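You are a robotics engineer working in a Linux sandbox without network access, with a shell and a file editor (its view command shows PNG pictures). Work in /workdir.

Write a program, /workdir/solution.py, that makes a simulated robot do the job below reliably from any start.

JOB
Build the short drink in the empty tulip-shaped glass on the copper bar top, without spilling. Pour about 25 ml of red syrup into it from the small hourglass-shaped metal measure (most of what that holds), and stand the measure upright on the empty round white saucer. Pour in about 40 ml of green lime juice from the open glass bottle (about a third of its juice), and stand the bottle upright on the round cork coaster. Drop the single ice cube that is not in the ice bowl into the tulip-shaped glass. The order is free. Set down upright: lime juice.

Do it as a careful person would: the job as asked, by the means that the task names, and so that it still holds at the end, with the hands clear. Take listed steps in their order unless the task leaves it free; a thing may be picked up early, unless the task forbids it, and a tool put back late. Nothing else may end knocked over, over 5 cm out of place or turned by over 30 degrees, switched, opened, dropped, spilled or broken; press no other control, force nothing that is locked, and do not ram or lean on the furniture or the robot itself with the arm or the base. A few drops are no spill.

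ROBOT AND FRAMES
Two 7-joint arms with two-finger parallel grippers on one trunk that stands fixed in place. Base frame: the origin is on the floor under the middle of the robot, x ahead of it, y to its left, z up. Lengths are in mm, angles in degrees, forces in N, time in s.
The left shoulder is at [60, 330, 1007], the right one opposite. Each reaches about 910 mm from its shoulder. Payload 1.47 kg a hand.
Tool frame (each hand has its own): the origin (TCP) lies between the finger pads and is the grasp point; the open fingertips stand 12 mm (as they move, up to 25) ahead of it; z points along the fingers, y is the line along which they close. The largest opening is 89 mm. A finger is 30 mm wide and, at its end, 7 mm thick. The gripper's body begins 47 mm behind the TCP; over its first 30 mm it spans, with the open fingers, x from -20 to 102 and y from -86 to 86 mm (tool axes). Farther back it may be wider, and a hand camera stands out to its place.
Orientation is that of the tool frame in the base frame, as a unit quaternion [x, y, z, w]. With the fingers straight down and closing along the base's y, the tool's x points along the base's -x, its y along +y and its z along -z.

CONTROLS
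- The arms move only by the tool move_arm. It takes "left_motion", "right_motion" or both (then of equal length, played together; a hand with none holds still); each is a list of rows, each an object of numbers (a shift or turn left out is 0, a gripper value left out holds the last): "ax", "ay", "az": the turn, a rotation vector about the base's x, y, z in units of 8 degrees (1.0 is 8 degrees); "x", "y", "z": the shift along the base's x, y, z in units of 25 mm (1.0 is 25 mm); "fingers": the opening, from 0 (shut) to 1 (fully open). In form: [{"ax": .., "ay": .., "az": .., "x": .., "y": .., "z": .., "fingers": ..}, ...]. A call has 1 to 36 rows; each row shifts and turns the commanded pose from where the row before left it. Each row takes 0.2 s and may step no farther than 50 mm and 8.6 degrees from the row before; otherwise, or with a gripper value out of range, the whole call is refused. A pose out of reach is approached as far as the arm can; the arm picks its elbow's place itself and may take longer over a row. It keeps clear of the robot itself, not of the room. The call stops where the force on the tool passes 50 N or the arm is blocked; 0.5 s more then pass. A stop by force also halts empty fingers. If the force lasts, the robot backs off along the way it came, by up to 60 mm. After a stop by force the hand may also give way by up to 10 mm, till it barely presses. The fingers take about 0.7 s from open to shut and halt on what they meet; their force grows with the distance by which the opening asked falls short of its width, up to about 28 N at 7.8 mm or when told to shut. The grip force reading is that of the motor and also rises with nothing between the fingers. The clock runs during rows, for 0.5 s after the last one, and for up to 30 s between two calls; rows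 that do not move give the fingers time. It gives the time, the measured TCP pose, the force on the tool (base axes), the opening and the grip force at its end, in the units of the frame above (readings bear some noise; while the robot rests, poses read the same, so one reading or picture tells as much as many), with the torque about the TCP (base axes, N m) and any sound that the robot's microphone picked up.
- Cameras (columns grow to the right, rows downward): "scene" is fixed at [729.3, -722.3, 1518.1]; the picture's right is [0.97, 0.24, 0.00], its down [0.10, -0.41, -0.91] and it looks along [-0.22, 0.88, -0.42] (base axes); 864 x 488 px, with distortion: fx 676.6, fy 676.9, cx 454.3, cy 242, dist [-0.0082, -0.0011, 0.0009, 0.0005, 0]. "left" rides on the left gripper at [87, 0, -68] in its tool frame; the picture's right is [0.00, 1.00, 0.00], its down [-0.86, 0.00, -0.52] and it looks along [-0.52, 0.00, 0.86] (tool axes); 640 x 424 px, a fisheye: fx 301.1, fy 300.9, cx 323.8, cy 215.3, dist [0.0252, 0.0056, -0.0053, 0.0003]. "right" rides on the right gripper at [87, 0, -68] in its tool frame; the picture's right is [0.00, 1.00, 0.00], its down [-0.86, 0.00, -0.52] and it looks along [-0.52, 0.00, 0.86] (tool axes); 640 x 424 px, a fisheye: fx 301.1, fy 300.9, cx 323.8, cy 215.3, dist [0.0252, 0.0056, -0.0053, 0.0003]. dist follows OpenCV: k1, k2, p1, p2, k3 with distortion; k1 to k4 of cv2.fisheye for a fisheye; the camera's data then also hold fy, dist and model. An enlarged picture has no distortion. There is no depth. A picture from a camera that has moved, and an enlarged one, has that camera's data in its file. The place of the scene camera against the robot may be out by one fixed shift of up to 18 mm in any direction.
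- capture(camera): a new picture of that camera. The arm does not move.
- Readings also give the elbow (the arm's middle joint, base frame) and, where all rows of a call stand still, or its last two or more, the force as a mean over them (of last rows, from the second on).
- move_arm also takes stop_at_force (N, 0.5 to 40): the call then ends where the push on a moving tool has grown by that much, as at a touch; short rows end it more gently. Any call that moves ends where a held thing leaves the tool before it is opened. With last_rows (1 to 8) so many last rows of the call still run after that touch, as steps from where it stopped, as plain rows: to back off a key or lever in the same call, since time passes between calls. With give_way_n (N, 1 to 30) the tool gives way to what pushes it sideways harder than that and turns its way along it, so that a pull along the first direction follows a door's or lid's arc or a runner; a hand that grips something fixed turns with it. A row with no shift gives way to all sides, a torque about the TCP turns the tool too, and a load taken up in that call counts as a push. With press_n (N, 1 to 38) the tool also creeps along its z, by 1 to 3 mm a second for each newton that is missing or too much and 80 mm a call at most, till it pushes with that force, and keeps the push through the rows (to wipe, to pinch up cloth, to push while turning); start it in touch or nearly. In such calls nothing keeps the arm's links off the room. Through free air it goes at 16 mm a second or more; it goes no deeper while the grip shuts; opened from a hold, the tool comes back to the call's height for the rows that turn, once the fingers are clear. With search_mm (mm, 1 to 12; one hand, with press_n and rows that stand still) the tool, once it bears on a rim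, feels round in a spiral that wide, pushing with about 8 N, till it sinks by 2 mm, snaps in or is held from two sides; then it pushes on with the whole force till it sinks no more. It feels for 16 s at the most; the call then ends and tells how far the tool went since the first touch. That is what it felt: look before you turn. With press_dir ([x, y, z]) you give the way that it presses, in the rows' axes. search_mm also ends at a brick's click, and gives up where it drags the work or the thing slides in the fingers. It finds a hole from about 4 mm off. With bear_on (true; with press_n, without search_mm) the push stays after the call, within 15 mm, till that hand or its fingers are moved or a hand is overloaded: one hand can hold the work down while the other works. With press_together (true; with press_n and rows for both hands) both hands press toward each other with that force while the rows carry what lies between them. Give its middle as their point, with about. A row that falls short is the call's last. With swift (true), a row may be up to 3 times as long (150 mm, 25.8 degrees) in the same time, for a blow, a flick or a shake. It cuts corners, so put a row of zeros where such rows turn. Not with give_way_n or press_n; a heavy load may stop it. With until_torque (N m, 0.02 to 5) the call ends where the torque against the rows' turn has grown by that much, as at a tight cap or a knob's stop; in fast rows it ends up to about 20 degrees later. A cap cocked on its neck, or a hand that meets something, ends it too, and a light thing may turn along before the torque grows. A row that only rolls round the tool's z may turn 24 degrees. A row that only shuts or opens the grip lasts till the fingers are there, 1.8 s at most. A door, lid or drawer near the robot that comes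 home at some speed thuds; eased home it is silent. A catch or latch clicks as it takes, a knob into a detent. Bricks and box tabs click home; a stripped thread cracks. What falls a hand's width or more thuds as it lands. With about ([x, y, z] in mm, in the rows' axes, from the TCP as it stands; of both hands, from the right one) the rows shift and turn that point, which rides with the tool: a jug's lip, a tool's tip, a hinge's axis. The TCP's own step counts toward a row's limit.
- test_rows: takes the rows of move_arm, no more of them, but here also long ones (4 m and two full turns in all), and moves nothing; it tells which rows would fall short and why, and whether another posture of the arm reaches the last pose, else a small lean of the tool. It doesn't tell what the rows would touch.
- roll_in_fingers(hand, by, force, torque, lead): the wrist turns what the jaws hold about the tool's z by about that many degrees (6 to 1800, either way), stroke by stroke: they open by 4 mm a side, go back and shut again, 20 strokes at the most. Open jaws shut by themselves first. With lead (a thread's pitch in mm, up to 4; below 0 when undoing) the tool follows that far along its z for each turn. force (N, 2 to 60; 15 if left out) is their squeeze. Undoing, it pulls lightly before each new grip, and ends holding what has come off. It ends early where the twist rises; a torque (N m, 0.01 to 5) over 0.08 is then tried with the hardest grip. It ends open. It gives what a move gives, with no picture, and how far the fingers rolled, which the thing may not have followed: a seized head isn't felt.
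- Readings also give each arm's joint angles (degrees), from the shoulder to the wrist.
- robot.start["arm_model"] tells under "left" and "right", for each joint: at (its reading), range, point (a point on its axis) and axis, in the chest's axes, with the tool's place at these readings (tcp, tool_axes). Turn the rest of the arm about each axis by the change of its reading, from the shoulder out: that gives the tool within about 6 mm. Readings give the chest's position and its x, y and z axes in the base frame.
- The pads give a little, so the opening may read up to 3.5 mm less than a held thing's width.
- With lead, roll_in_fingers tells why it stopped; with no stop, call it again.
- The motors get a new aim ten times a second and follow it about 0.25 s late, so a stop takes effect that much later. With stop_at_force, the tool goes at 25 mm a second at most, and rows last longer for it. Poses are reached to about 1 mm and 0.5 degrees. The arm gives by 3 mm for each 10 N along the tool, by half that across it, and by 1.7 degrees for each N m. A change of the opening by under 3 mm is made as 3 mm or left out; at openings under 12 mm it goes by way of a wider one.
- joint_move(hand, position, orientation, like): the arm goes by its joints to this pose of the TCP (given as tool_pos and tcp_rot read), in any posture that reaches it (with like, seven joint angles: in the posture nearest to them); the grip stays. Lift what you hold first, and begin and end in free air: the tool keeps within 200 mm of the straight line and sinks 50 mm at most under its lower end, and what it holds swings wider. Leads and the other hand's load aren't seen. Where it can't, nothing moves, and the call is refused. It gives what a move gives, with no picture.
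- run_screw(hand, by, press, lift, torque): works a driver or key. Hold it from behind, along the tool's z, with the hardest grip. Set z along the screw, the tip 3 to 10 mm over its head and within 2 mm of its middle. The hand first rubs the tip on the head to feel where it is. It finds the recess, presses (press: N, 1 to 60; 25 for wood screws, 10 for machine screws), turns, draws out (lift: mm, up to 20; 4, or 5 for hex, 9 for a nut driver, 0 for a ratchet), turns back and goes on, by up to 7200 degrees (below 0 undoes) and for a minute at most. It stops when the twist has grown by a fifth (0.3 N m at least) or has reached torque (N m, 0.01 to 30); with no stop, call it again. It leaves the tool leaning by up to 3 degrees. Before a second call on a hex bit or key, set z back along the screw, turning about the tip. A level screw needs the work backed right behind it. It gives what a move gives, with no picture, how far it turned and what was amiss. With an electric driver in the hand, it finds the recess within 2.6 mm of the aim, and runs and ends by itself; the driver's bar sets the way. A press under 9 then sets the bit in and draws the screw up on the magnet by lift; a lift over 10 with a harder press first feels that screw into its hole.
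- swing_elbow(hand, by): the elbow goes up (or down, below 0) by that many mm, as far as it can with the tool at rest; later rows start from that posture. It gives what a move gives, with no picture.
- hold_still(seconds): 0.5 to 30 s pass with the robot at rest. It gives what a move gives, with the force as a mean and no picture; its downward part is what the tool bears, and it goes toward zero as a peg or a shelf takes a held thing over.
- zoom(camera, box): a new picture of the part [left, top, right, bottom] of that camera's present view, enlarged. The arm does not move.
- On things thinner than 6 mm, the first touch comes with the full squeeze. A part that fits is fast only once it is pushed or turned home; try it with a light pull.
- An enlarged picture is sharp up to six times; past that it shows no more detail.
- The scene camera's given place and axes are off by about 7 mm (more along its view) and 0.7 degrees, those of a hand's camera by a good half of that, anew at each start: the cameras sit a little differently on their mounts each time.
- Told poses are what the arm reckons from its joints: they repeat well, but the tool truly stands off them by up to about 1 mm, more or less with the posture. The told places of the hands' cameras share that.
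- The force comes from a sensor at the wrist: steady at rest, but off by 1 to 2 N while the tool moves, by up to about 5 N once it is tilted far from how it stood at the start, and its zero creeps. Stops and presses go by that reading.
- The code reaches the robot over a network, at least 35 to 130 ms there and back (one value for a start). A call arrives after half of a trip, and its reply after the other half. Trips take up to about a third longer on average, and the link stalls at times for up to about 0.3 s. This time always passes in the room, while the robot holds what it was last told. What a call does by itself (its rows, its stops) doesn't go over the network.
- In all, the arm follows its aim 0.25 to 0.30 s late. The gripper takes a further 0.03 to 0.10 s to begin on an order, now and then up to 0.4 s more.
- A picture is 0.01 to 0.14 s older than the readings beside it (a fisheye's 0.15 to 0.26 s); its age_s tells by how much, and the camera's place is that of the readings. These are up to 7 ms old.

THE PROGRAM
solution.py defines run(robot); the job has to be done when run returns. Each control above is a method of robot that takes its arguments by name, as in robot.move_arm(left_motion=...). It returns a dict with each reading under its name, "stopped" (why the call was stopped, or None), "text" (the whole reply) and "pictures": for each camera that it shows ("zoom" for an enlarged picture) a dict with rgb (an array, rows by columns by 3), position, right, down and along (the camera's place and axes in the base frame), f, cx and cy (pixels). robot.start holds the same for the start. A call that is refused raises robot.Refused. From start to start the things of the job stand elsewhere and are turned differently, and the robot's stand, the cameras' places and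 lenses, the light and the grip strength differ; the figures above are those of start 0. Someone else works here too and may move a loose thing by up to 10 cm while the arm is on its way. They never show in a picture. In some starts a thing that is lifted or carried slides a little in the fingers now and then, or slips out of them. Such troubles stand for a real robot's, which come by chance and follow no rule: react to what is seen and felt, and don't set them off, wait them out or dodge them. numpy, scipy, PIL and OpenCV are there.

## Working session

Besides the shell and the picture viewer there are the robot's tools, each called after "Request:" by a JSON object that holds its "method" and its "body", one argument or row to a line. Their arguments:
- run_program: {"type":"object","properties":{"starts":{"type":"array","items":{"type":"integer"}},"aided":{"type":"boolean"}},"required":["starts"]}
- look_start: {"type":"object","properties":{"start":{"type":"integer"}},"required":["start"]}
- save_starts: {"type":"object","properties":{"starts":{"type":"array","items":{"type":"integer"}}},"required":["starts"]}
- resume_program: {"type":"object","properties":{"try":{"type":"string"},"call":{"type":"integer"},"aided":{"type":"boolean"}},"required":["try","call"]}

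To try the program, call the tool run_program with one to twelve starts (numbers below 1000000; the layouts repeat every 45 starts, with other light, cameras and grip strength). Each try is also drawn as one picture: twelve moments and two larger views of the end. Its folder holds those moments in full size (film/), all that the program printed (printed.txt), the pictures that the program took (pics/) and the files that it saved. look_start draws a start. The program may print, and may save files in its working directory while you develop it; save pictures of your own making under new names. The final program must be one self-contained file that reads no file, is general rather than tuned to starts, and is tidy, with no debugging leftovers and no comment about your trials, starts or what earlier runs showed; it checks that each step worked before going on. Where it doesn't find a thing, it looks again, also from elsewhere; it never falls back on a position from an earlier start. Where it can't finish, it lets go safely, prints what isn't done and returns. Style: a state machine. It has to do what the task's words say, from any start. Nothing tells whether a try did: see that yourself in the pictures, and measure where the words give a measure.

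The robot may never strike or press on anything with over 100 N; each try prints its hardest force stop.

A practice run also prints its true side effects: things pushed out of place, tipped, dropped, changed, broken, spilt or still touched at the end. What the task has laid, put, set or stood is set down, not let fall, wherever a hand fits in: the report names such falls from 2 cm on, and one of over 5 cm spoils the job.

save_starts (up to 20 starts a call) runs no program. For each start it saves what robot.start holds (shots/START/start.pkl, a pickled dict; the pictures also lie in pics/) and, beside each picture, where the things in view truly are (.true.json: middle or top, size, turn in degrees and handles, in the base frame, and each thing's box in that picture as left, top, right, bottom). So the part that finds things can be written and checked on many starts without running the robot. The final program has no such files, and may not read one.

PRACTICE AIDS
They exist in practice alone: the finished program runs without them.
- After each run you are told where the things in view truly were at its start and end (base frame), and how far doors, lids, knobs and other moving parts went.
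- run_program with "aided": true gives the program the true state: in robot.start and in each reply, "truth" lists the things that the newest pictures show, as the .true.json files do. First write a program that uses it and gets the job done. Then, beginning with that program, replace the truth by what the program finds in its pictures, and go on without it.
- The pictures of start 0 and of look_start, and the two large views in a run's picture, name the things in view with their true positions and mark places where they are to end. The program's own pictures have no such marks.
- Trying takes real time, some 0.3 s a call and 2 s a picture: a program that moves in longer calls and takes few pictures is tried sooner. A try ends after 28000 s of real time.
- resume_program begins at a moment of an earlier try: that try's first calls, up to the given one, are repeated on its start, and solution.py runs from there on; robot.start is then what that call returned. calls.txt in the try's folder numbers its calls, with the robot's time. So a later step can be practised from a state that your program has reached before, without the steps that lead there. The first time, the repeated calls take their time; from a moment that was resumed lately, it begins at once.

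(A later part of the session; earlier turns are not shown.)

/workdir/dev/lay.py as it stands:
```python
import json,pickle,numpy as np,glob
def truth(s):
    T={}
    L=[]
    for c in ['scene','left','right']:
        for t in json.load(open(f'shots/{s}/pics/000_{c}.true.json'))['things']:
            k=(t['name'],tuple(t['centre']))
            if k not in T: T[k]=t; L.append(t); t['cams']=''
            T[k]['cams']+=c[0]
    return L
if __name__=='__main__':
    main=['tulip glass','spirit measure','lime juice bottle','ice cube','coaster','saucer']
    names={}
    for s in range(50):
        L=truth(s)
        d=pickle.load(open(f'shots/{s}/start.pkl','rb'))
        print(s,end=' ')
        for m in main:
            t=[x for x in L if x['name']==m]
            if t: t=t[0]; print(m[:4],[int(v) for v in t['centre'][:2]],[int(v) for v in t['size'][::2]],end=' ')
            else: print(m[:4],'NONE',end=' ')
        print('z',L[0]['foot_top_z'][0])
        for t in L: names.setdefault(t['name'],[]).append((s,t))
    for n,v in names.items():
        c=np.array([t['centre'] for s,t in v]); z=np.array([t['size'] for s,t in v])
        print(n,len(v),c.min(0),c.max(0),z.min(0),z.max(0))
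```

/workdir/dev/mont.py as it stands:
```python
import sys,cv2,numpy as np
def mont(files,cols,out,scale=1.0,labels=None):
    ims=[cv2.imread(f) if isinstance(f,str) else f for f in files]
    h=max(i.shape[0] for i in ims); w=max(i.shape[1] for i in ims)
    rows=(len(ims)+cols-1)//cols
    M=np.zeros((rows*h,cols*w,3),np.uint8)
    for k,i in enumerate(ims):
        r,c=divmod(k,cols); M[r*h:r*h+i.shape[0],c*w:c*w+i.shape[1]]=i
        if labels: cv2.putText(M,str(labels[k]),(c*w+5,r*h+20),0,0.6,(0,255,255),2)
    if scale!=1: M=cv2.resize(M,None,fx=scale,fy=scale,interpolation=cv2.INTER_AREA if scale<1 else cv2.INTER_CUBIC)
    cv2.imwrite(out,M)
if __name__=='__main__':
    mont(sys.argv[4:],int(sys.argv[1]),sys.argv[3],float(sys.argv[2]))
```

View /workdir/runs/086_start212/film.png

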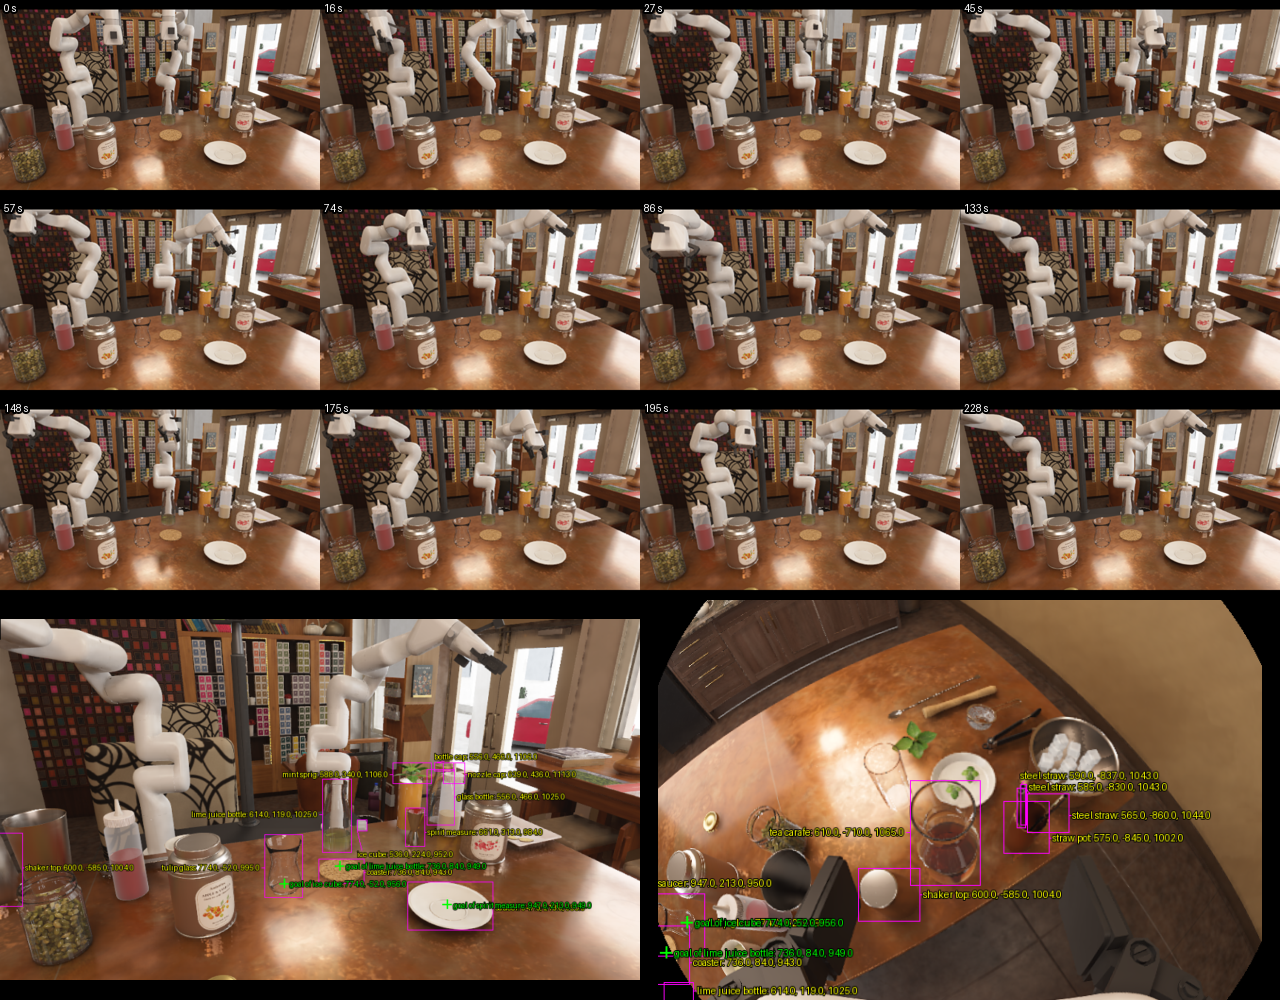

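```bash
cd /workdir && ls runs | awk -F_start '{print $2%45, $0}' | grep -E '^(32|28|31) ' ; ls shots | awk '{print $1%45, $1}' | grep -E '^(32|28|31) '; ls runs/086_start212 runs/086_start212/pics | head -150 | tr '\n' ' '; ls dev /tmp/*.py | tr '\n' ' '
```

```text
28 044_start28
32 044_start32
28 045_start28
31 045_start31
32 045_start32
32 046_start32
28 065_start118
31 066_start121
32 066_start122
31 071_start166
32 071_start167
28 086_start208
31 086_start211
32 086_start212
28 28
31 31
32 32
runs/086_start212: calls.txt film film.png pics printed.txt solution.py  runs/086_start212/pics: 000_left.json 000_left.png 000_right.json 000_right.png 000_scene.json 000_scene.png 002_left.json 002_left.png 004_right.json 004_right.png 014_left.json 014_left.png 021_right.json 021_right.png 025_left.json 025_left.png 034_left.json 034_left.png 038_left.json 038_left.png 042_left.json 042_left.png 047_left.json 047_left.png 051_left.json 051_left.png 054_left.json 054_left.png 058_left.json 058_left.png 061_left.json 061_left.png 065_left.json 065_left.png 068_left.json 068_left.png 073_right.json 073_right.png 080_right.json 080_right.png 084_right.json 084_right.png 087_right.json 087_right.png 091_right.json 091_right.png 094_right.json 094_right.png 098_right.json 098_right.png 101_right.json 101_right.png 106_right.json 106_right.png 109_right.json 109_right.png 113_right.json 113_right.png 116_left.json 116_left.png 118_right.json 118_right.png 124_right.json 124_right.png 128_left.json 128_left.png 132_left.json 132_left.png 136_left.json 136_left.png 139_left.json 139_left.png 144_left.json 144_left.png 148_left.json 148_left.png 152_left.json 152_left.png 155_left.json 155_left.png 158_left.json 158_left.png 163_left.json 163_left.png 166_left.json 166_left.png 170_left.json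 170_left.png 174_right.json 174_right.png 181_right.json 181_right.png 184_right.json 184_right.png 187_right.json 187_right.png 191_right.json 191_right.png 194_right.json 194_right.png 197_right.json 197_right.png 201_right.json 201_right.png 205_right.json 205_right.png 208_right.json 208_right.png 211_right.json 211_right.png /tmp/a.py /tmp/a108.py /tmp/b.py /tmp/bf.py /tmp/bmv.py /tmp/bs.py /tmp/c.py /tmp/ci.py /tmp/cmp.py /tmp/collect.py /tmp/comp.py /tmp/comp2.py /tmp/dp.py /tmp/dr.py /tmp/e1.py /tmp/e2.py /tmp/e3.py /tmp/e4.py /tmp/e5.py /tmp/e6.py /tmp/e7.py /tmp/e8.py /tmp/ed.py /tmp/f.py /tmp/fb.py /tmp/fg.py /tmp/fs.py /tmp/fs2.py /tmp/gd.py /tmp/gh.py /tmp/gt.py /tmp/gt2.py /tmp/gu.py /tmp/gv.py /tmp/gw.py /tmp/gx.py /tmp/gx2.py /tmp/gy.py /tmp/gz.py /tmp/hm.py /tmp/hm2.py /tmp/ih.py /tmp/js.py /tmp/js2.py /tmp/l.py /tmp/l2.py /tmp/l3.py /tmp/l32.py /tmp/lean.py /tmp/lev.py /tmp/lev2.py /tmp/lv.py /tmp/lv2.py /tmp/lv3.py /tmp/lv4.py /tmp/lv5.py /tmp/lv6.py /tmp/m.py /tmp/m1.py /tmp/m165.py /tmp/m2.py /tmp/m3.py /tmp/m4.py /tmp/mem.py /tmp/mk.py /tmp/ms.py /tmp/mv.py /tmp/mvd.py /tmp/mz.py /tmp/mz2.py /tmp/peek.py /tmp/pk.py /tmp/pk10.py /tmp/pk2.py /tmp/pk3.py /tmp/pk4.py /tmp/pk5.py /tmp/pk6.py /tmp/pk7.py /tmp/pk8.py /tmp/pk9.py /tmp/pp.py /tmp/prof.py /tmp/rings.py /tmp/rings2.py /tmp/rm.py /tmp/rp.py /tmp/rq.py /tmp/rr.py /tmp/rs.py /tmp/rt.py /tmp/ru.py /tmp/rv.py /tmp/sing.py /tmp/sing2.py /tmp/sk.py /tmp/sm.py /tmp/sp.py /tmp/ss.py /tmp/st.py /tmp/t.py /tmp/tidy.py /tmp/unused.py /tmp/v.py /tmp/wt.py /tmp/z.py  dev: base.py build.py cam.py carve.py carve2.py crop.py draw.py env.py hull.py ikfit.py kin.py last.sh lay.py lay2.py links.pkl mont.py nullfit.py nullfit2.py offjob.py offplan.py offreal.py p.py parts_v5_cautious shots.py solution_clean_v1.py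 solution_clean_v2.py solution_clean_v3.py solution_clean_v4.py solution_v5_cautious_unvalidated.py static.py variant.json verify.py x_common.py x_drip.py x_e1.py x_e2.py x_e3.py x_exp.py x_from.py x_hand.py x_inj.py x_inj2.py x_job.py x_lean.py x_lift.py x_lift2.py x_null.py x_pour.py x_resume1.py x_rim.py x_shoot.py x_slosh.py x_stop.py x_syr.py 
```

```bash
cd /workdir && cat dev/x_job.py dev/env.py dev/build.py dev/x_from.py
```

```text
import pickle, sys, time, traceback
NAMES = {'glass':'tulip glass','measure':'spirit measure','bottle':'lime juice bottle','cube':'ice cube','coaster':'coaster','saucer':'saucer'}
LOG = open('log.txt', 'w'); T0 = time.time(); NCALL = [0]; TRUTH = {}; SHOTS = []; JOB = []; STEPS = []
np.set_printoptions(precision=1, suppress=True, linewidth=200)
def log(*a): print('%4.0f #%d t%.1f' % (time.time()-T0, NCALL[0], JOB[0].rig.state['clock'] if JOB else 0), *a, file=LOG, flush=True)
def foot_of(n):
    t = TRUTH.get(NAMES[n]); return None if t is None else np.r_[t['centre'][:2], t['foot_top_z'][0]]
def note_truth(r):
    for t in r.get('truth', []):
        key = t['name'] if t['name'] in NAMES.values() else (t['name'], round(t['centre'][0], -1), round(t['centre'][1], -1))
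        if key == 'ice cube' and t['centre'][2] > 975 and t['centre'][1] < -700: continue
        held = NAMES[JOB[0].hold.name] if JOB and JOB[0].hold else None
        if key in NAMES.values() and key in TRUTH and np.linalg.norm(np.subtract(t['centre'], TRUTH[key]['centre'])) > 2.5 and key not in (held, 'ice cube'): log('   MOVED', key, TRUTH[key]['centre'], t['centre'])
        TRUTH[key] = t
def spy(owner, name):
    def deco(f):
        old = owner[name] if isinstance(owner, dict) else getattr(owner, name)
        new = lambda *a, **k: f(old, *a, **k)
        owner.__setitem__(name, new) if isinstance(owner, dict) else setattr(owner, name, new)
    return deco
G = run.__globals__
@spy(Rig, 'call')
def _(old, self, control, **k):
    try: r = old(self, control, **k)
    except Trouble as e: log('   refused', str(e)[:160]); raise
    note_truth(r); NCALL[0] += 1
    JOINTS.append((NCALL[0], control, k, {h: (self.joints(h), *self.pose(h), self.opening(h), self.state[h+'_gripper_force']) for h in HANDS}))
    extra = [x for x in r['text'].split('\n') if x and not x.startswith(('right_', 'chest', 'left_', 'clock', 'left joints allow', 'right joints allow')) and control not in ('capture', 'zoom')]
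    extra = [x[:130] for x in extra if 'as much as was asked' not in x]
    if extra: log('   ', control, extra)
    return r
@spy(Rig, 'joint_step')
def _(old, self, hand, q):
    q0 = self.joints(hand); off = old(self, hand, q); STEPS.append((hand, q0, q, self.joints(hand), off))
    if off > 25: log('   step', hand, 'to', np.degrees(q), 'got', np.degrees(self.joints(hand)), 'off %.0f' % off)
    return off
@spy(Scout, 'view')
def _(old, self, hand, picture):
    v = old(self, hand, picture); h = JOB[0].hold
    SHOTS.append(dict(picture, hand=hand, state=STATE[0], call=NCALL[0], clock=self.rig.state['clock'], balls=v.balls, poses={s: self.rig.pose(s) for s in HANDS},
        truth={k: TRUTH.get(n) for k, n in NAMES.items()}, hold=h and (h.name, h.hand, {k: h.plan[k][0] for k in ('foot', 'pitch') if len(h.plan)})))
    return v
@spy(Scout, 'aim')
def _(old, self, hand, eye, *a):
    ok = old(self, hand, eye, *a)
    if not ok: log('   no aim', hand, eye)
    return ok
@spy(Scout, 'watch')
def _(old, self, hand, targets, room, balls, outlines):
    old(self, hand, targets, room, balls, outlines); p, R = self.rig.pose(hand); eye = p+R@CAMERA_AT; d = eye-targets.mean(0)
    log('   watch', hand, 'away %.0f elev %.0f from %.0f hidden %.2f' % (np.linalg.norm(d), np.degrees(np.arcsin(unit(d)[2])), bearing(d), hidden_share(eye[None], targets, room, balls)[0]))
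@spy(G, 'fit_standing')
def _(old, views, name, foot, *a, **k):
    r = old(views, name, foot, *a, **k)
    if k.get('reach', 0) > 10 and not (STATE[0] == 'pour' and sys._getframe(3).f_code.co_name == 'follow' and r[2] > 0.22): log('   confirm', name, 'match %.2f' % r[2], 'off', (r[0]-foot)[:2], 'err', None if foot_of(name) is None else (r[0]-foot_of(name))[:2])
    return r
@spy(G, 'fit_sunk')
def _(old, view, name, foot):
    r = old(view, name, foot); t = TRUTH.get(NAMES[name])
    log('   sunk %.1f' % r, *(() if t is None else ('true %.1f' % (foot[2]+SHAPES[name].height/2-t['centre'][2]),)))
    return r
@spy(Job, 'read_gauge')
def _(old, self, gauge):
    z0 = self.level; old(self, gauge); n = self.hold.name
    log('   level %.1f -> %.1f, poured %.1f ml' % (z0, self.level, POURS[n].amount - self.to_pour[n]))
@spy(Rig, 'play')
def _(old, self, hand, places, rots, **k):
    arm = self.arms[hand]; q0 = self.joints(hand); r = old(self, hand, places, rots, **k)
    if not r:
        q = arm.follow(q0[None], np.array(places)[None], np.array(rots)[None])[0][0, -1]; d = np.linalg.norm(arm.forward(q)[0]-arm.forward(self.joints(hand))[0], axis=1).max()
        if d > 20: log('   drift %.0f from' % d, np.degrees(q0).round(), 'thought', np.degrees(q).round(), 'got', np.degrees(self.joints(hand)).round())
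    return r
def in_hand(tag):
    h = JOB[0].hold; t = TRUTH.get(NAMES[h.name]); p, R = JOB[0].rig.pose(h.hand); up = tool_axes(0.0, h.plan['pitch'][0])[2]
    if t: log('   in hand', tag, 'tilt', t['tilt'], 'middle off', (t['centre']-p)@R-h.plan['foot'][0]-up*SHAPES[h.name].height/2, 'w %.1f F %.0f' % (JOB[0].rig.opening(h.hand), JOB[0].rig.state[h.hand+'_gripper_force']))
@spy(G, 'cube_share')
def _(old, *a):
    r = old(*a); log('   cube share %.2f' % r); return r
TOPS = []
@spy(G, 'drink_top')
def _(old, *a):
    r = old(*a); TOPS.append(r)
    if STATE[0] == 'drop' and len(TOPS) > 1: log('   top changed %.2f, pale before %.2f after %.2f' % (np.mean(np.abs(r-TOPS[-2]).max(1) > 0.2), *(np.mean(t[:, 1] > np.percentile(t[:, 1], 20)+0.5) for t in TOPS[-2:])))
    return r
@spy(Sweep, 'find')
def _(old, self, name, *a):
    r = old(self, name, *a); log('   find', name, r and r[0], 'err', None if r is None or foot_of(name) is None else (r[0]-foot_of(name))[:2]); return r
@spy(Sweep, 'clutter')
def _(old, self, things):
    H = old(self, things); HEIGHTS[0] = H.astype(np.uint16); np.save('heights%d.npy' % NCALL[0], H.astype(np.float16)); return H
@spy(G, 'plan_moves')
def _(old, *a):
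    mv = old(*a); pickle.dump((a[1].things, a[1].cube_yaw, a[2:5]), open('plan%d.pkl' % NCALL[0], 'wb'))
    log('   plan', ' | '.join(f"{m.name[0]}{m.hand[0].upper()}{'P' if m.pours else ''}>{'S' if m.spot is None else m.spot[:2].astype(int)} w{m.plan['width'][0]:.0f} p{m.plan['pitch'][0]:.0f} c{m.plan['cost'][0]:.1f}" for m in mv or [])); return mv
@spy(Rig, 'lower')
def _(old, self, hand, place, rot):
    old(self, hand, place, rot); log('   lowered', self.pose(hand)[0]-place)
STATE = ['']; HEIGHTS = [None]; SNAPS = {}; JOINTS = []
def plain(b): return None if b is None else {k: np.array(v) for k, v in b.items()}
def snapshot(job, state):
    h = job.hold
    SNAPS[NCALL[0]] = pickle.dumps(dict(state=state, heights=HEIGHTS[0], room=job.room and (job.room.things, job.room.cube_yaw), errors=job.scout.errors, rests=job.scout.rests,
        job={k: v for k, v in vars(job).items() if k not in ('rig', 'scout', 'room', 'moves', 'hold', 'survey')},
        moves=[(m.name, m.pours, m.spot, m.hand, plain(m.plan)) for m in job.moves or []],
        hold=h and {k: plain(v) if k in ('plan', 'hint') else v for k, v in vars(h).items() if k not in ('rig', 'scout', 'room', 'pace')}))
    pickle.dump(SNAPS, open('snaps.pkl', 'wb'))
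def _state(name):
    @spy(Job, name)
    def _(old, self):
        snapshot(self, name); STATE[0] = name; h = self.hold; log(name.upper(), *((h.name, h.hand, 'width %.1f' % self.rig.opening(h.hand)) if h else ()))
        try: return old(self)
        except Trouble as e: log('  TROUBLE', e); raise
for _s in State:
    if _s is not State.DONE: _state(_s.name.lower())
def run(robot):
    job = MAKE(robot); JOB.append(job); note_truth(robot.start)
    try:
        job.run(); log('END', job.to_pour, job.to_stand); EXTRA(job)
    except Exception: log(traceback.format_exc()[-900:]); raise
    finally:
        pickle.dump((SHOTS, job.scout.errors, TRUTH, STEPS), open('shots.pkl', 'wb')); pickle.dump(JOINTS, open('joints.pkl', 'wb'))
def EXTRA(job): pass
def MAKE(robot): return Job(robot)
import pickle,sys,time,glob; sys.path.insert(0,'/workdir/dev')
for f in sorted(glob.glob('/workdir/parts/*.py')): exec(compile(open(f).read(),f,'exec'))
from mont import mont
np.set_printoptions(precision=1,suppress=True,linewidth=180)
NAMES={'glass':'tulip glass','measure':'spirit measure','bottle':'lime juice bottle','cube':'ice cube','coaster':'coaster','saucer':'saucer'}
def shots(run): return pickle.load(open(f'/workdir/runs/{run}/shots.pkl','rb'))
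def surveyed(run): return pickle.load(open(f'/workdir/runs/{run}/survey.pkl','rb'))
def true_heights(T,m=3):
    H=np.zeros((len(Room.GRID[0]),len(Room.GRID[1])))
    for k,t in T.items():
        if isinstance(k,tuple) and t.get('foot_top_z',[0,0])[1]>TABLE:
            c=t['centre']; r=max(t['size'][:2])/2
            H=np.maximum(H,(t['foot_top_z'][1]-TABLE)*(np.hypot(Room.GRID[0][:,None]-c[0],Room.GRID[1]-c[1])<r+m))
    return H
def true_things(T): return {k:np.r_[T[v]['centre'][:2],T[v]['foot_top_z'][0]] for k,v in NAMES.items()}
_ARMS={}
def arms_of(st):
    if not _ARMS: _ARMS.update({h:Arm(st['arm_model'][h],np.array(st['chest position']),np.random.default_rng(0)) for h in HANDS})
    return _ARMS
def to_view(s,arms):
    balls=[]
    for h in HANDS:
        c,r,_,_=arms[h].body(s['joints'][h],s.get('openings',{}).get(h,89.))
        if h==s['hand']:
            p,R=s['pose']; hb,hr=hand_balls(s.get('openings',{}).get(h,89.)); c[len(Arm.LINKS):]=p+hb@R.T
            keep=np.ones(len(r),bool); keep[len(Arm.LINKS):len(Arm.LINKS)+2]=False; c,r=c[keep],r[keep]
        balls.append(np.c_[c,r+2])
    return View(s,s['hand'],np.concatenate(balls))
def load_views(run):
    views,T,st=surveyed(run); arms=arms_of(st)
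    return [to_view(s,arms) for s in views],T,st
import os
def calibrated(run):
    V,T,st=load_views(run); f=f'/workdir/runs/{run}/mount.pkl'
    if not os.path.exists(f): pickle.dump(mount_errors(V),open(f,'wb'))
    E=pickle.load(open(f,'rb'))
    return [v.mount(E[v.camera]) for v in V],T,st,E
def job_shots(run):
    S,E,T,ST=pickle.load(open(f'/workdir/runs/{run}/shots.pkl','rb')); return S,E,T,ST
def job_view(s,E): return View(s,s['hand'],s['balls']).mount(E[s['hand']])
def true_foot(s,n): t=s['truth'][n]; return np.r_[t['centre'][:2],t['foot_top_z'][0]]
def scatter(x,y,c,lx='',ly='',size=560):
    im=np.full((size,size,3),255,np.uint8); x0,x1,y0,y1=x.min(),x.max(),y.min(),y.max()
    cols=cv2.applyColorMap(np.clip(c*255,0,255).astype(np.uint8)[:,None],cv2.COLORMAP_TURBO)[:,0]
    for i in np.argsort(c): cv2.circle(im,(int(20+(x[i]-x0)/(x1-x0)*(size-40)),int(size-20-(y[i]-y0)/(y1-y0)*(size-50))),3,cols[i].tolist(),-1)
    cv2.putText(im,f'{lx} {x0:.0f}..{x1:.0f}  {ly} {y0:.0f}..{y1:.0f}',(5,16),0,0.55,(0,0,0),1); cv2.rectangle(im,(0,0),(size-1,size-1),(0,0,0)); return im
import sys,glob
# usage: build.py [dev files...]  -> solution.py
parts=[p for p in sorted(glob.glob('parts/*.py'))]
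skip=[a[1:] for a in sys.argv[1:] if a.startswith('-')]
src=''.join(open(p).read().rstrip('\n')+'\n\n\n' for p in parts if p.split('/')[1][0] not in skip).rstrip('\n')+'\n'
for f in sys.argv[1:]:
    if not f.startswith('-'): src+='\n\n'+open(f).read()
open('solution.py','w').write(src); compile(src,'solution.py','exec'); print(len(src.split('\n')),'lines')
def MAKE(robot):
    d = '/workdir/runs/' + FROM[0]; n = FROM[1]; start = int(FROM[0].split('start')[1]); NCALL[0] = n
    robot.start = {**pickle.load(open(f'/workdir/shots/{start}/start.pkl', 'rb')), **robot.hold_still(seconds=0.5), 'pictures': pickle.load(open(f'/workdir/shots/{start}/start.pkl', 'rb'))['pictures']}
    job = Job(robot)
    try: s = pickle.loads(pickle.load(open(d + '/snaps.pkl', 'rb'))[n])
    except FileNotFoundError:
        things, yaw, (_, to_pour, to_stand) = pickle.load(open(d + f'/plan{n}.pkl', 'rb'))
        s = dict(state='plan', heights=np.load(d + f'/heights{n}.npy'), room=(things, yaw), errors=pickle.load(open(d + '/shots.pkl', 'rb'))[1],
                 rests={h: job.rig.joints(h) for h in HANDS}, job=dict(to_pour=to_pour, to_stand=to_stand), moves=[], hold=None)
    HEIGHTS[0] = s['heights']; vars(job).update(s['job']); job.scout.errors, job.scout.rests = s['errors'], s['rests']
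    job.room = s['room'] and Room(Room.field_of(s['heights'].astype(np.float32)), *s['room'])
    job.moves = [Move(*m[:4], Batch(m[4])) for m in s['moves']]
    if s['hold']:
        job.hold = Hold.__new__(Hold); vars(job.hold).update({k: Batch(v) if k in ('plan', 'hint') and v else v for k, v in s['hold'].items()}, rig=job.rig, scout=job.scout, room=job.room, pace=BRIMFUL if s['hold']['name'] == 'measure' in job.to_pour else STEADY)
    first = [State[s['state'].upper()]]; survey = job.survey
    job.survey = lambda: first.pop() if first else survey()
    return job
```

```bash
cd /workdir && for r in 044_start32 045_start32 046_start32 066_start122 071_start167; do echo == $r; ls runs/$r | tr '\n' ' '; grep -hE 'plan|TROUBLE|PLAN' runs/$r/log.txt 2>/dev/null | cut -c1-220; cat runs/$r/printed.txt | head -5; done; head -c 1500 runs/086_start212/calls.txt; cat /tmp/l32.py; cat dev/offreal.py; cat runs/086_start212/pics/014_left.json
```

```text
== 044_start32
calls.txt film film.png heights185.npy heights94.npy joints.pkl log.txt pics plan185.pkl plan94.pkl printed.txt shots.pkl snaps.pkl solution.py  295 #94 t104.8 PLAN
 457 #94 t104.8    plan 
 805 #94 t104.8    plan 
 805 #94 t104.8   TROUBLE no way was found to do the job
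 991 #185 t236.7 PLAN
1127 #185 t236.7    plan 
1404 #185 t236.7    plan 
1404 #185 t236.7   TROUBLE no way was found to do the job
Setback in state PLAN: no way was found to do the job.
Setback in state PLAN: no way was found to do the job.
Not done: pouring from the measure, pouring from the bottle, getting the cube to the glass, getting the measure to the saucer, getting the bottle to the coaster.
== 045_start32
calls.txt film film.png heights184.npy heights94.npy joints.pkl log.txt pics plan184.pkl plan94.pkl printed.txt shots.pkl snaps.pkl solution.py  299 #94 t108.1 PLAN
 454 #94 t108.1    plan 
 697 #94 t108.1    plan 
1050 #94 t108.1    plan 
1050 #94 t108.1   TROUBLE no way was found to do the job
1225 #184 t237.8 PLAN
1365 #184 t237.8    plan 
1642 #184 t237.8    plan 
2025 #184 t237.8    plan 
2025 #184 t237.8   TROUBLE no way was found to do the job
Setback in state PLAN: no way was found to do the job.
Setback in state PLAN: no way was found to do the job.
Not done: pouring from the measure, pouring from the bottle, getting the cube to the glass, getting the measure to the saucer, getting the bottle to the coaster.
== 046_start32
calls.txt film film.png heights94.npy joints.pkl log.txt pics plan94.pkl printed.txt shots.pkl snaps.pkl solution.py  385 #94 t108.4 PLAN
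 390 #94 t108.4    plan 
 402 #94 t108.4    plan 
 950 #94 t108.4    plan bL>[563 -80] w71 p19 c1.1 | mL>[563  99] w27 p26 c6.0 | mLP>S w27 p25 c10.9 | bLP>S w71 p13 c5.0 | cR>S w26 p53 c3.5
== 066_start122
calls.txt film film.png heights89.npy log.txt pics plan89.pkl printed.txt snaps.pkl solution.py  410 #89 t94.2 PLAN
 428 #89 t94.2    plan 
== 071_start167
calls.txt film film.png heights95.npy joints.pkl log.txt pics plan95.pkl printed.txt shots.pkl snaps.pkl solution.py  373 #95 t97.6 PLAN
 384 #95 t97.6    plan 
 405 #95 t97.6    plan 
 513 #95 t97.6    plan bL>[555 -90] w71 p14 c1.2 | mLP>S w27 p17 c16.6 | bLP>S w71 p15 c5.4 | cR>S w26 p47 c3.7
1 2.3 s hold_still
2 2.4 s capture
3 3.5 s hold_still
4 3.6 s capture
5 5.2 s joint_move
6 6.4 s joint_move
7 7.7 s joint_move
8 9.1 s joint_move
9 10.4 s joint_move
10 11.8 s joint_move
11 12.9 s hold_still
12 13.0 s capture
13 14.7 s joint_move
14 16.1 s joint_move
15 17.4 s joint_move
16 18.8 s joint_move
17 19.9 s hold_still
18 20.0 s capture
19 21.8 s joint_move
20 22.9 s hold_still
21 23.0 s capture
22 24.3 s joint_move
23 25.8 s joint_move
24 27.4 s joint_move
25 28.9 s joint_move
26 30.0 s joint_move
27 31.1 s joint_move
28 32.2 s hold_still
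29 32.3 s capture
30 33.9 s joint_move
31 35.0 s hold_still
32 35.1 s capture
33 36.7 s joint_move
34 37.8 s joint_move
35 38.9 s hold_still
36 39.0 s capture
37 40.6 s joint_move
38 41.8 s joint_move
39 42.9 s hold_still
40 43.0 s capture
41 45.1 s joint_move
42 46.2 s hold_still
43 46.3 s capture
44 48.4 s joint_move
45 49.5 s hold_still
46 49.6 s capture
47 51.4 s joint_move
48 52.5 s hold_still
49 52.5 s capture
50 54.4 s joint_move
51 55.5 s hold_still
52 55.6 s capture
53 57.3 s joint_move
54 58.4 s hold_still
55 58.5 s capture
56 60.1 s joint_move
57 61.2 s hold_still
58 61.3 s capture
59 62.8 s joint_move
60 63.8 s joint_move
61 64.9 s hold_still
62 65.0 s capture
63 66.7 s joint_move
64 68.1 s joint_move
65 69.5 s joint_move
66 70.9 s joint_move
67 72.0 s hold_still
68 72.1 s capture
69 73.6 s joint_move
70 74.7 s hold_still
71 74.7 s capture
72 76.8 s joint_move
73 77.9 s hold_still
74 78.0 s capture
75 80.0 s joint_moveimport sys; s=int(sys.argv[1]); sys.argv=sys.argv[:1]; __name__='x'
exec(open('/workdir/dev/offplan.py').read())
np.set_printoptions(precision=1,suppress=True,linewidth=180)
rng=np.random.default_rng(0); d=pickle.load(open(f'shots/0/start.pkl','rb'))
arms={h:Arm(d['arm_model'][h],np.array(d['chest position']),rng) for h in HANDS}
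at,cl,cy=layout(s); print(at,cy); room=Room(Room.field_of(heights(cl)),at,cy); print(parking_spots(room,6))
for name in TASKS:
  for h in HANDS:
    P=Planner(arms[h],room,2.0); g=P.grasps(name,True); g2=P.grasps(name,False)
    p=P.pours(g,name) if name in POURS else g
    print(name,h,'grasps',len(g),'any',len(g2),'pours',len(p),'set',len(P.set_downs(p,name)),'direct set',len(P.set_downs(g2,name)))
im=cv2.resize(cv2.applyColorMap((heights(cl)/265*255).astype(np.uint8),cv2.COLORMAP_TURBO),None,fx=3,fy=3,interpolation=cv2.INTER_NEAREST)
for k,f in at.items():
    c=(f[:2]-Room.LOW[:2])/4*3; cv2.circle(im,(int(c[1]),int(c[0])),int(SHAPES[k].radius/4*3),(255,255,255),1); cv2.putText(im,k,(int(c[1])-15,int(c[0])),0,0.4,(255,255,255),1)
cv2.imwrite('view/a.png',im)
args=[int(a) for a in __import__('sys').argv[1:]]
exec(open('/workdir/dev/env.py').read())
from lay import truth
arms=arms_of(pickle.load(open(f'/workdir/shots/0/start.pkl','rb')))
def mint(s): return np.array([t for t in truth(s%45) if t['name']=='mint sprig'][0]['centre'][:2])
MAPS=[f for f in sorted(glob.glob('/workdir/runs/044*/heights9*.npy'))]
def show(mv): return ' | '.join(f"{m.name[0]}{m.hand[0].upper()}{'P' if m.pours else ''}>{'S' if m.spot is None else m.spot[:2].astype(int)} w{m.plan['width'][0]:.0f} p{m.plan['pitch'][0]:.0f} c{m.plan['cost'][0]:.1f}" for m in mv or [])
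def real_room(s,k=0):
    f=MAPS[(s+k)%len(MAPS)]; src=int(f.split('start')[1].split('/')[0]); off=(mint(s)-mint(src))/4
    H=np.load(f).astype(np.float32); H=cv2.warpAffine(H,np.array([[1,0,off[1]],[0,1,off[0]]]),H.shape[::-1],flags=cv2.INTER_NEAREST)
    L=truth(s%45); at={k:on_table([t for t in L if t['name']==v][0]['centre'][:2]) for k,v in NAMES.items()}
    parked=pickle.load(open(f.replace('heights','plan').replace('npy','pkl'),'rb'))[2][0]
    return Room(Room.field_of(H),at,[t for t in L if t['name']=='ice cube'][0]['yaw']),parked
for s in args:
    room,parked=real_room(s); t0=time.time()
    for tier,effort in enumerate((1.,2.,2.5)):
        mv=plan_moves(arms,room,parked,{'measure':25,'bottle':40},set(TASKS),effort)
        if mv: break
        room=room.eased(4.)
    print(f'{s:2d} tier {tier}',show(mv),'%.0fs'%(time.time()-t0),'%d MB'%(__import__('resource').getrusage(0).ru_maxrss/1024),flush=True)
{"position": [345.0, 532.3, 1428.0], "right": [0.2893, -0.9572, 0.0029], "down": [-0.9571, -0.2893, -0.0184], "along": [0.0185, 0.0025, -0.9998], "f": 301.1, "cx": 323.8, "cy": 215.3, "fy": 300.9, "dist": [0.0252, 0.0056, -0.0053, 0.0003], "model": "fisheye", "age_s": 0.185}
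```

```bash
cd /workdir && cat dev/offplan.py dev/offjob.py | head -150; cat dev/verify.py | head -60; ls runs/*/plan*.pkl | wc -l
```

```text
import sys,time,pickle; sys.path.insert(0,'dev')
for f in ['a_head','b_things','c_arm','d_plan']: exec(open(f'parts/{f}.py').read())
from lay import truth
NAMES={'glass':'tulip glass','measure':'spirit measure','bottle':'lime juice bottle','cube':'ice cube','coaster':'coaster','saucer':'saucer'}
CLUT=[(438,390,33,156),(438,390,50,197),(489,486,29,165),(489,486,10,196),(525,-288,29,165),(525,-288,10,196),(406,516,36,172),(472,-182,42,70),(666,-156,51,154),(627,485,51,154),(515,-420,47,175),(450,-535,43,128),(665,-375,41,120),(418,-310,60,14),(531,643,100,50),(460,-660,50,250),(630,-635,35,156)]
def layout(s):
    L=truth(s); off=np.array([t for t in L if t['name']=='mint sprig'][0]['centre'][:2])-[438,390]
    at={k:on_table([t for t in L if t['name']==v][0]['centre'][:2]) for k,v in NAMES.items()}
    return at,[(np.array(c[:2])+off,c[2],c[3]) for c in CLUT],[t for t in L if t['name']=='ice cube'][0]['yaw']
def heights(cl,m=3):
    H=np.zeros((len(Room.GRID[0]),len(Room.GRID[1])))
    for c,r,h in cl: H=np.maximum(H,h*(np.hypot(Room.GRID[0][:,None]-c[0],Room.GRID[1]-c[1])<r+m))
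    return H
def show(mv): return ' | '.join(f"{m.name[0]}{m.hand[0].upper()}{'P' if m.pours else ''}>{'S' if m.spot is None else m.spot[:2].astype(int)} w{m.plan['width'][0]:.0f} p{m.plan['pitch'][0]:.0f} c{m.plan['cost'][0]:.1f}"+(f" h{m.plan['stand_at'][0,2]-TABLE:.0f}" if m.name=='cube' else '') for m in mv or [])
if __name__=='__main__':
  rng=np.random.default_rng(0)
  d=pickle.load(open(f'shots/0/start.pkl','rb'))
  arms={h:Arm(d['arm_model'][h],np.array(d['chest position']),rng) for h in HANDS}
  for s in map(int,sys.argv[1:]):
    at,cl,cy=layout(s); t0=time.time()
    room=Room(Room.field_of(heights(cl)),at,cy)
    mv=plan_moves(arms,room,dict(left=None,right=None),['measure','bottle'],TASKS)
    print(f'{s:2d}',show(mv),'%.0fs'%(time.time()-t0),flush=True)
exec(open('/workdir/dev/env.py').read())
class FakeRobot:
    class Refused(Exception): pass
_JOB=[]
def job_at(run,n):
    d='/workdir/runs/'+run; start=int(run.split('start')[1])
    if not _JOB:
        r=FakeRobot(); r.start=pickle.load(open('/workdir/shots/0/start.pkl','rb')); _JOB.append(Job(r))
    job=_JOB[0]; s=pickle.loads(pickle.load(open(d+'/snaps.pkl','rb'))[n])
    J=pickle.load(open(d+'/joints.pkl','rb')); j=[x for x in J if x[0]==n][0][3]
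    for h in HANDS:
        q,p,R,o,f=j[h]; job.rig.state.update({h+'_tool_pos':p,h+'_tcp_rot':Rotation.from_matrix(R).as_quat(),h+'_joint angles':np.degrees(q),h+'_grip_width':o})
    vars(job).update(s['job']); job.scout.errors,job.scout.rests=s['errors'],s['rests']
    job.room=Room(Room.field_of(s['heights'].astype(np.float32)),*s['room'])
    job.moves=[Move(*m[:4],Batch(m[4])) for m in s['moves']]; job.hold=None
    if s['hold']:
        job.hold=Hold.__new__(Hold); vars(job.hold).update({k:Batch(v) if k in('plan','hint') and v else v for k,v in s['hold'].items()},rig=job.rig,scout=job.scout,room=job.room)
    return job
def states(run,name):
    S=pickle.load(open('/workdir/runs/'+run+'/snaps.pkl','rb'))
    return [n for n,s in S.items() if pickle.loads(s)['state']==name]
# usage: verify.py RUNNO [start:x,y ...]  -> levels measured from the try's own enlarged pictures, and a montage
import sys,json
args=sys.argv[1:]
exec(open('/workdir/dev/env.py').read())
from lay import truth
moved={int(a.split(':')[0]):[float(v) for v in a.split(':')[1].split(',')] for a in args[1:] if ':' in a}
only=[int(a) for a in args[1:] if ':' not in a]
def load(f):
    p=json.load(open(f)); p['rgb']=cv2.imread(f[:-4]+'png')[...,::-1].copy(); return View(p,'zoom',np.array([[0,0,-5000.,1]]))
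def crop(v,foot,text):
    im=v.rgb[...,::-1].copy(); G=SHAPES['glass']
    arc=heading(bearing(foot-v.position)+np.array([-12.,12.]))
    for z in (15,20,25,30,35,40):
        a,b=v.project(foot+z*UP+G.bore_at(max(z,17))*arc).astype(int); cv2.line(im,tuple(a),tuple(b),(255,255,0) if z%10 else (0,255,0),1)
    c=v.project(foot+32*UP); h=v.focal[0]*46/np.linalg.norm(foot-v.position)
    im=cv2.warpAffine(im,np.array([[1,0,h-c[0]],[0,1,h-c[1]]]),(int(2*h),int(2*h))); im=cv2.resize(im,(210,210),interpolation=cv2.INTER_AREA)
    cv2.putText(im,text,(3,14),0,0.45,(255,255,255),1); return im
rows=[]
for d in sorted(glob.glob(f'/workdir/runs/{args[0]}_*'),key=lambda d:int(d.split('start')[1])):
    s=int(d.split('start')[1])
    if only and s not in only: continue
    g=on_table(moved.get(s,[t for t in truth(s%45) if t['name']=='tulip glass'][0]['centre'][:2]))
    groups=[]
    for f in sorted(glob.glob(d+'/pics/*zoom.json')):
        v=load(f)
        if groups and np.linalg.norm(groups[-1][-1].position-v.position)<1: groups[-1].append(v)
        else: groups.append([v])
    level=0.; out=[]; ims=[]; G=SHAPES['glass']
    for grp in groups:
        if len(grp)<3: continue
        foot,_,m=fit_standing([grp[0]],'glass',g,reach=18.)
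        if m<0.16: continue
        sag=abs(grp[1].focal[0]/grp[0].focal[0]-1)>0.15
        if level and not sag:
            ims.append(crop(grp[-1],foot,f'{s} cube')); continue
        grp=grp[2:] if sag else grp[1:]
        try:
            gauge=Gauge(grp[0],foot); level and gauge.find_level(level); gauge.start=gauge.level
            ml=[gauge.follow(v) or G.volume_at(gauge.level)-G.volume_at(gauge.start) for v in grp[1:]]
        except Trouble as e: out.append(str(e)); continue
        if not ml: continue
        level=gauge.level; out.append(('juice' if sag else 'syrup')+' %.1f->%.1f mm: '%(gauge.start,level)+' '.join('%.0f'%x for x in ml))
        ims.append(crop(grp[-1],foot,f'{s} %.0f ml, {level+MENISCUS:.1f}'%ml[-1]))
    print(s,' | '.join(out),'| total %.0f'%G.volume_at(level),flush=True)
    rows+=(ims+[np.zeros((210,210,3),np.uint8)]*3)[:3] if len(ims)<=3 else [ims[0],*ims[-2:]]
rows+=[np.zeros((210,210,3),np.uint8)]*(-len(rows)%6)
cv2.imwrite('/workdir/view/a.png',np.vstack([np.hstack(rows[i:i+6]) for i in range(0,len(rows),6)]))
104
```

```bash
cd /workdir && export OMP_NUM_THREADS=1 OPENBLAS_NUM_THREADS=1 && time python3 dev/verify.py 086 2>&1 | tail -12; grep -l "no free way in" runs/*/printed.txt | tr '\n' ' '; echo; grep -h "Setback" runs/0[6-8]*/printed.txt | sed 's/(.*//' | sort | uniq -c | sort -rn | head -30
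```

```text
202 syrup 0.0->19.9 mm: 24 | juice 19.7->32.7 mm: 0 0 21 35 40 | total 64
203 syrup 0.0->20.5 mm: 26 | juice 20.3->32.7 mm: 0 6 24 32 38 | total 64
204 syrup 0.0->20.6 mm: 26 | juice 20.4->36.6 mm: 0 0 20 30 36 49 | total 75
205 syrup 0.0->20.3 mm: 26 | juice 20.5->34.0 mm: 0 9 25 36 41 | total 67
206 syrup 0.0->20.2 mm: 25 | juice 20.1->34.8 mm: 0 9 22 35 45 | total 70
207 syrup 0.0->20.1 mm: 25 | juice 19.6->32.8 mm: 0 2 8 30 41 | total 64
208 syrup 0.0->19.2 mm: 22 | juice 19.4->32.2 mm: 0 4 22 30 39 | total 62
209 the glass is not seen where it was | juice 0.0->34.1 mm: 0 31 47 58 68 | total 68
211 syrup 0.0->20.4 mm: 26 | juice 19.9->32.8 mm: 0 7 21 33 40 | total 64
212  | total 0
runs/045_start28/printed.txt runs/065_start118/printed.txt runs/066_start123/printed.txt runs/071_start165/printed.txt runs/072_start178/printed.txt runs/072_start210/printed.txt runs/086_start208/printed.txt runs/086_start211/printed.txt 
      6 Setback in state TAKE: no free way in to the measure.
      5 Setback in state TAKE: no free way in to the cube.
      4 Setback in state POUR: the measure gave about 15 ml too little.
      4 Setback in state POUR: the bottle has sunk in the fingers.
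      2 Setback in state STAND: the coaster is not seen where it was.
      2 Setback in state STAND: the bottle is not seen where it was.
      2 Setback in state POUR: the level of the drink is not in sight.
      2 Setback in state PLAN: no way was found to do the job.
      1 Setback in state TAKE: the bottle is not seen where it was.
      1 Setback in state STAND: the saucer is not seen where it was.
      1 Setback in state BRING: the left arm did not get through: stopped in row 12 
real	0m7.165s
user	0m6.614s
sys	0m0.634s
```

View /workdir/view/a.png

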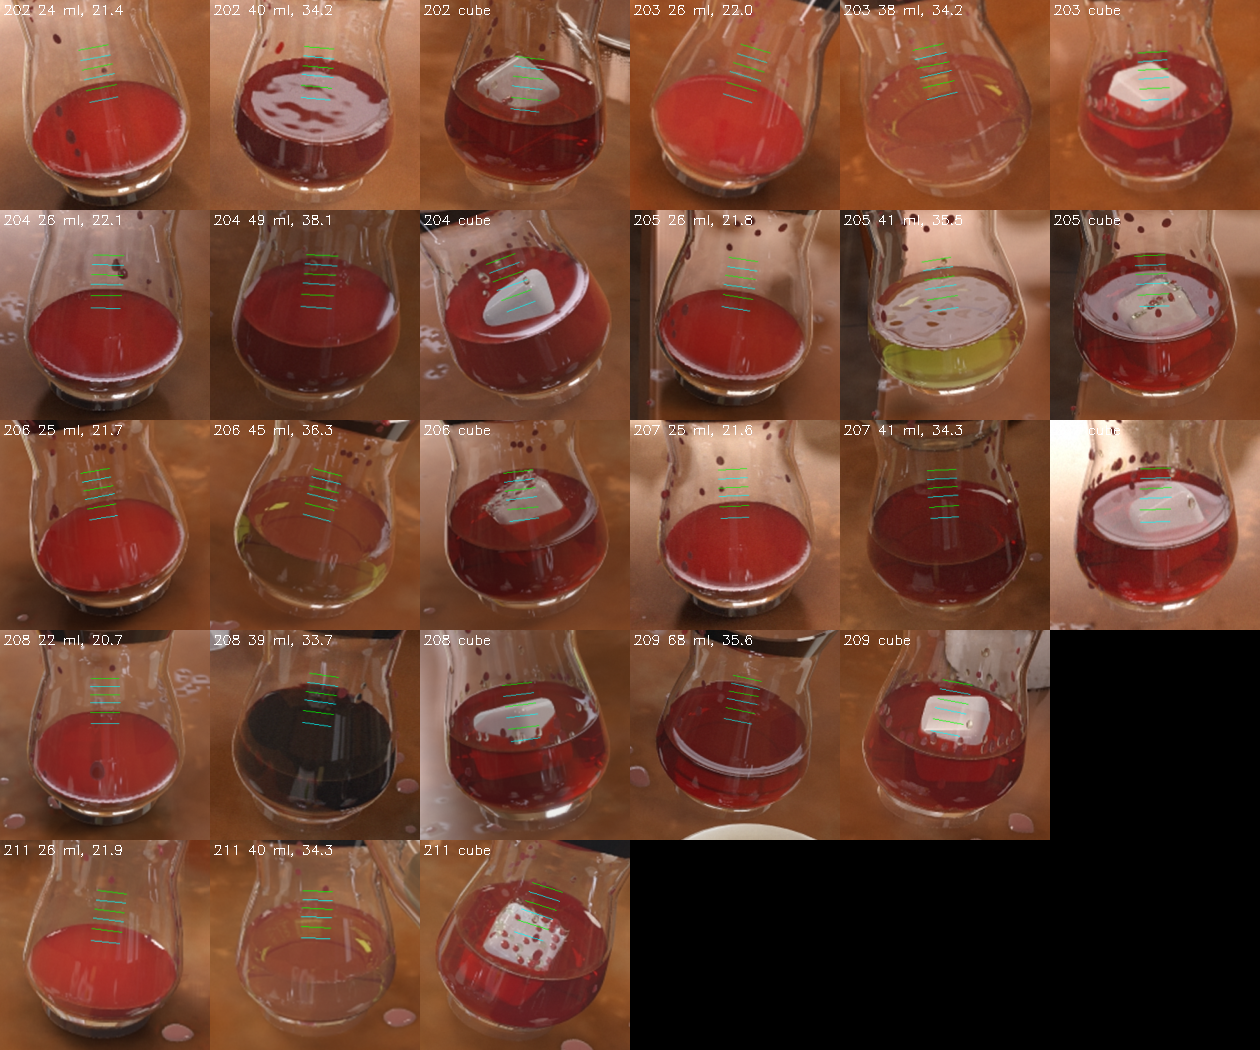

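```bash
cd /workdir && for r in 045_start28 065_start118 066_start123 071_start165 072_start178 072_start210; do echo == $r; grep -hE -B3 'TROUBLE' runs/$r/log.txt 2>/dev/null | cut -c1-200 | head -14; grep -c . runs/$r/printed.txt; done; ls runs/086_start209/pics | grep zoom.png | tr '\n' ' '
```

```text
== 045_start28
1051 #206 t361.1    confirm bottle match 0.34 off [-1.3  0.1] err [-0.9 -0.2]
1057 #210 t367.9 TAKE
1066 #215 t374.3    confirm cube match 0.59 off [-0.1  0.3] err [0.  1.6]
1066 #215 t374.3   TROUBLE no free way in to the cube
1
== 065_start118
1
== 066_start123
 509 #92 t100.3    plan mLP>S w27 p22 c9.7 | bRP>S w71 p15 c6.7 | cL>S w26 p53 c3.7
 509 #92 t100.3 TAKE
 531 #101 t141.9    confirm measure match 0.40 off [0.6 0.3] err [ 0.5 -2. ]
 531 #101 t141.9   TROUBLE no free way in to the measure
27
== 071_start165
 654 #128 t205.5    level 12.1 -> 14.7, poured 10.0 ml, was due 20.9
 677 #133 t214.3    level 14.7 -> 14.8, poured 10.2 ml, was due 15.0
 680 #135 t215.5    in hand poured tilt 1 middle off [-0.2 -0.5  2.3] w 27.6 F 26
 680 #135 t215.5   TROUBLE the measure gave about 15 ml too little
--
1085 #267 t448.1    watch right away 678 elev 35 from -98 hidden 0.00
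1087 #268 t448.1    confirm glass match 0.30 off [ 0.1 -2.1] err [ 1.  -3.9]
1087 #268 t448.1    side [0.] pitch [19.7] ahead [[-32.4   0.   17.2]]
1089 #269 t448.1   TROUBLE the level of the drink is not in sight
--
1437 #398 t668.6    watch right away 748 elev 32 from -95 hidden 0.00
1438 #399 t668.6    confirm glass match 0.32 off [-0.4 -4.2] err [ 0.6 -6. ]
1438 #399 t668.6    side [0.] pitch [17.1] ahead [[-32.7   0.   19.2]]
1439 #400 t668.6   TROUBLE the level of the drink is not in sight
8
== 072_start178
1
== 072_start210
1
142_zoom.png 143_zoom.png 149_zoom.png 161_zoom.png 197_zoom.png 198_zoom.png 200_zoom.png 205_zoom.png 209_zoom.png 214_zoom.png 218_zoom.png 222_zoom.png 235_zoom.png 267_zoom.png 268_zoom.png 274_zoom.png 
```

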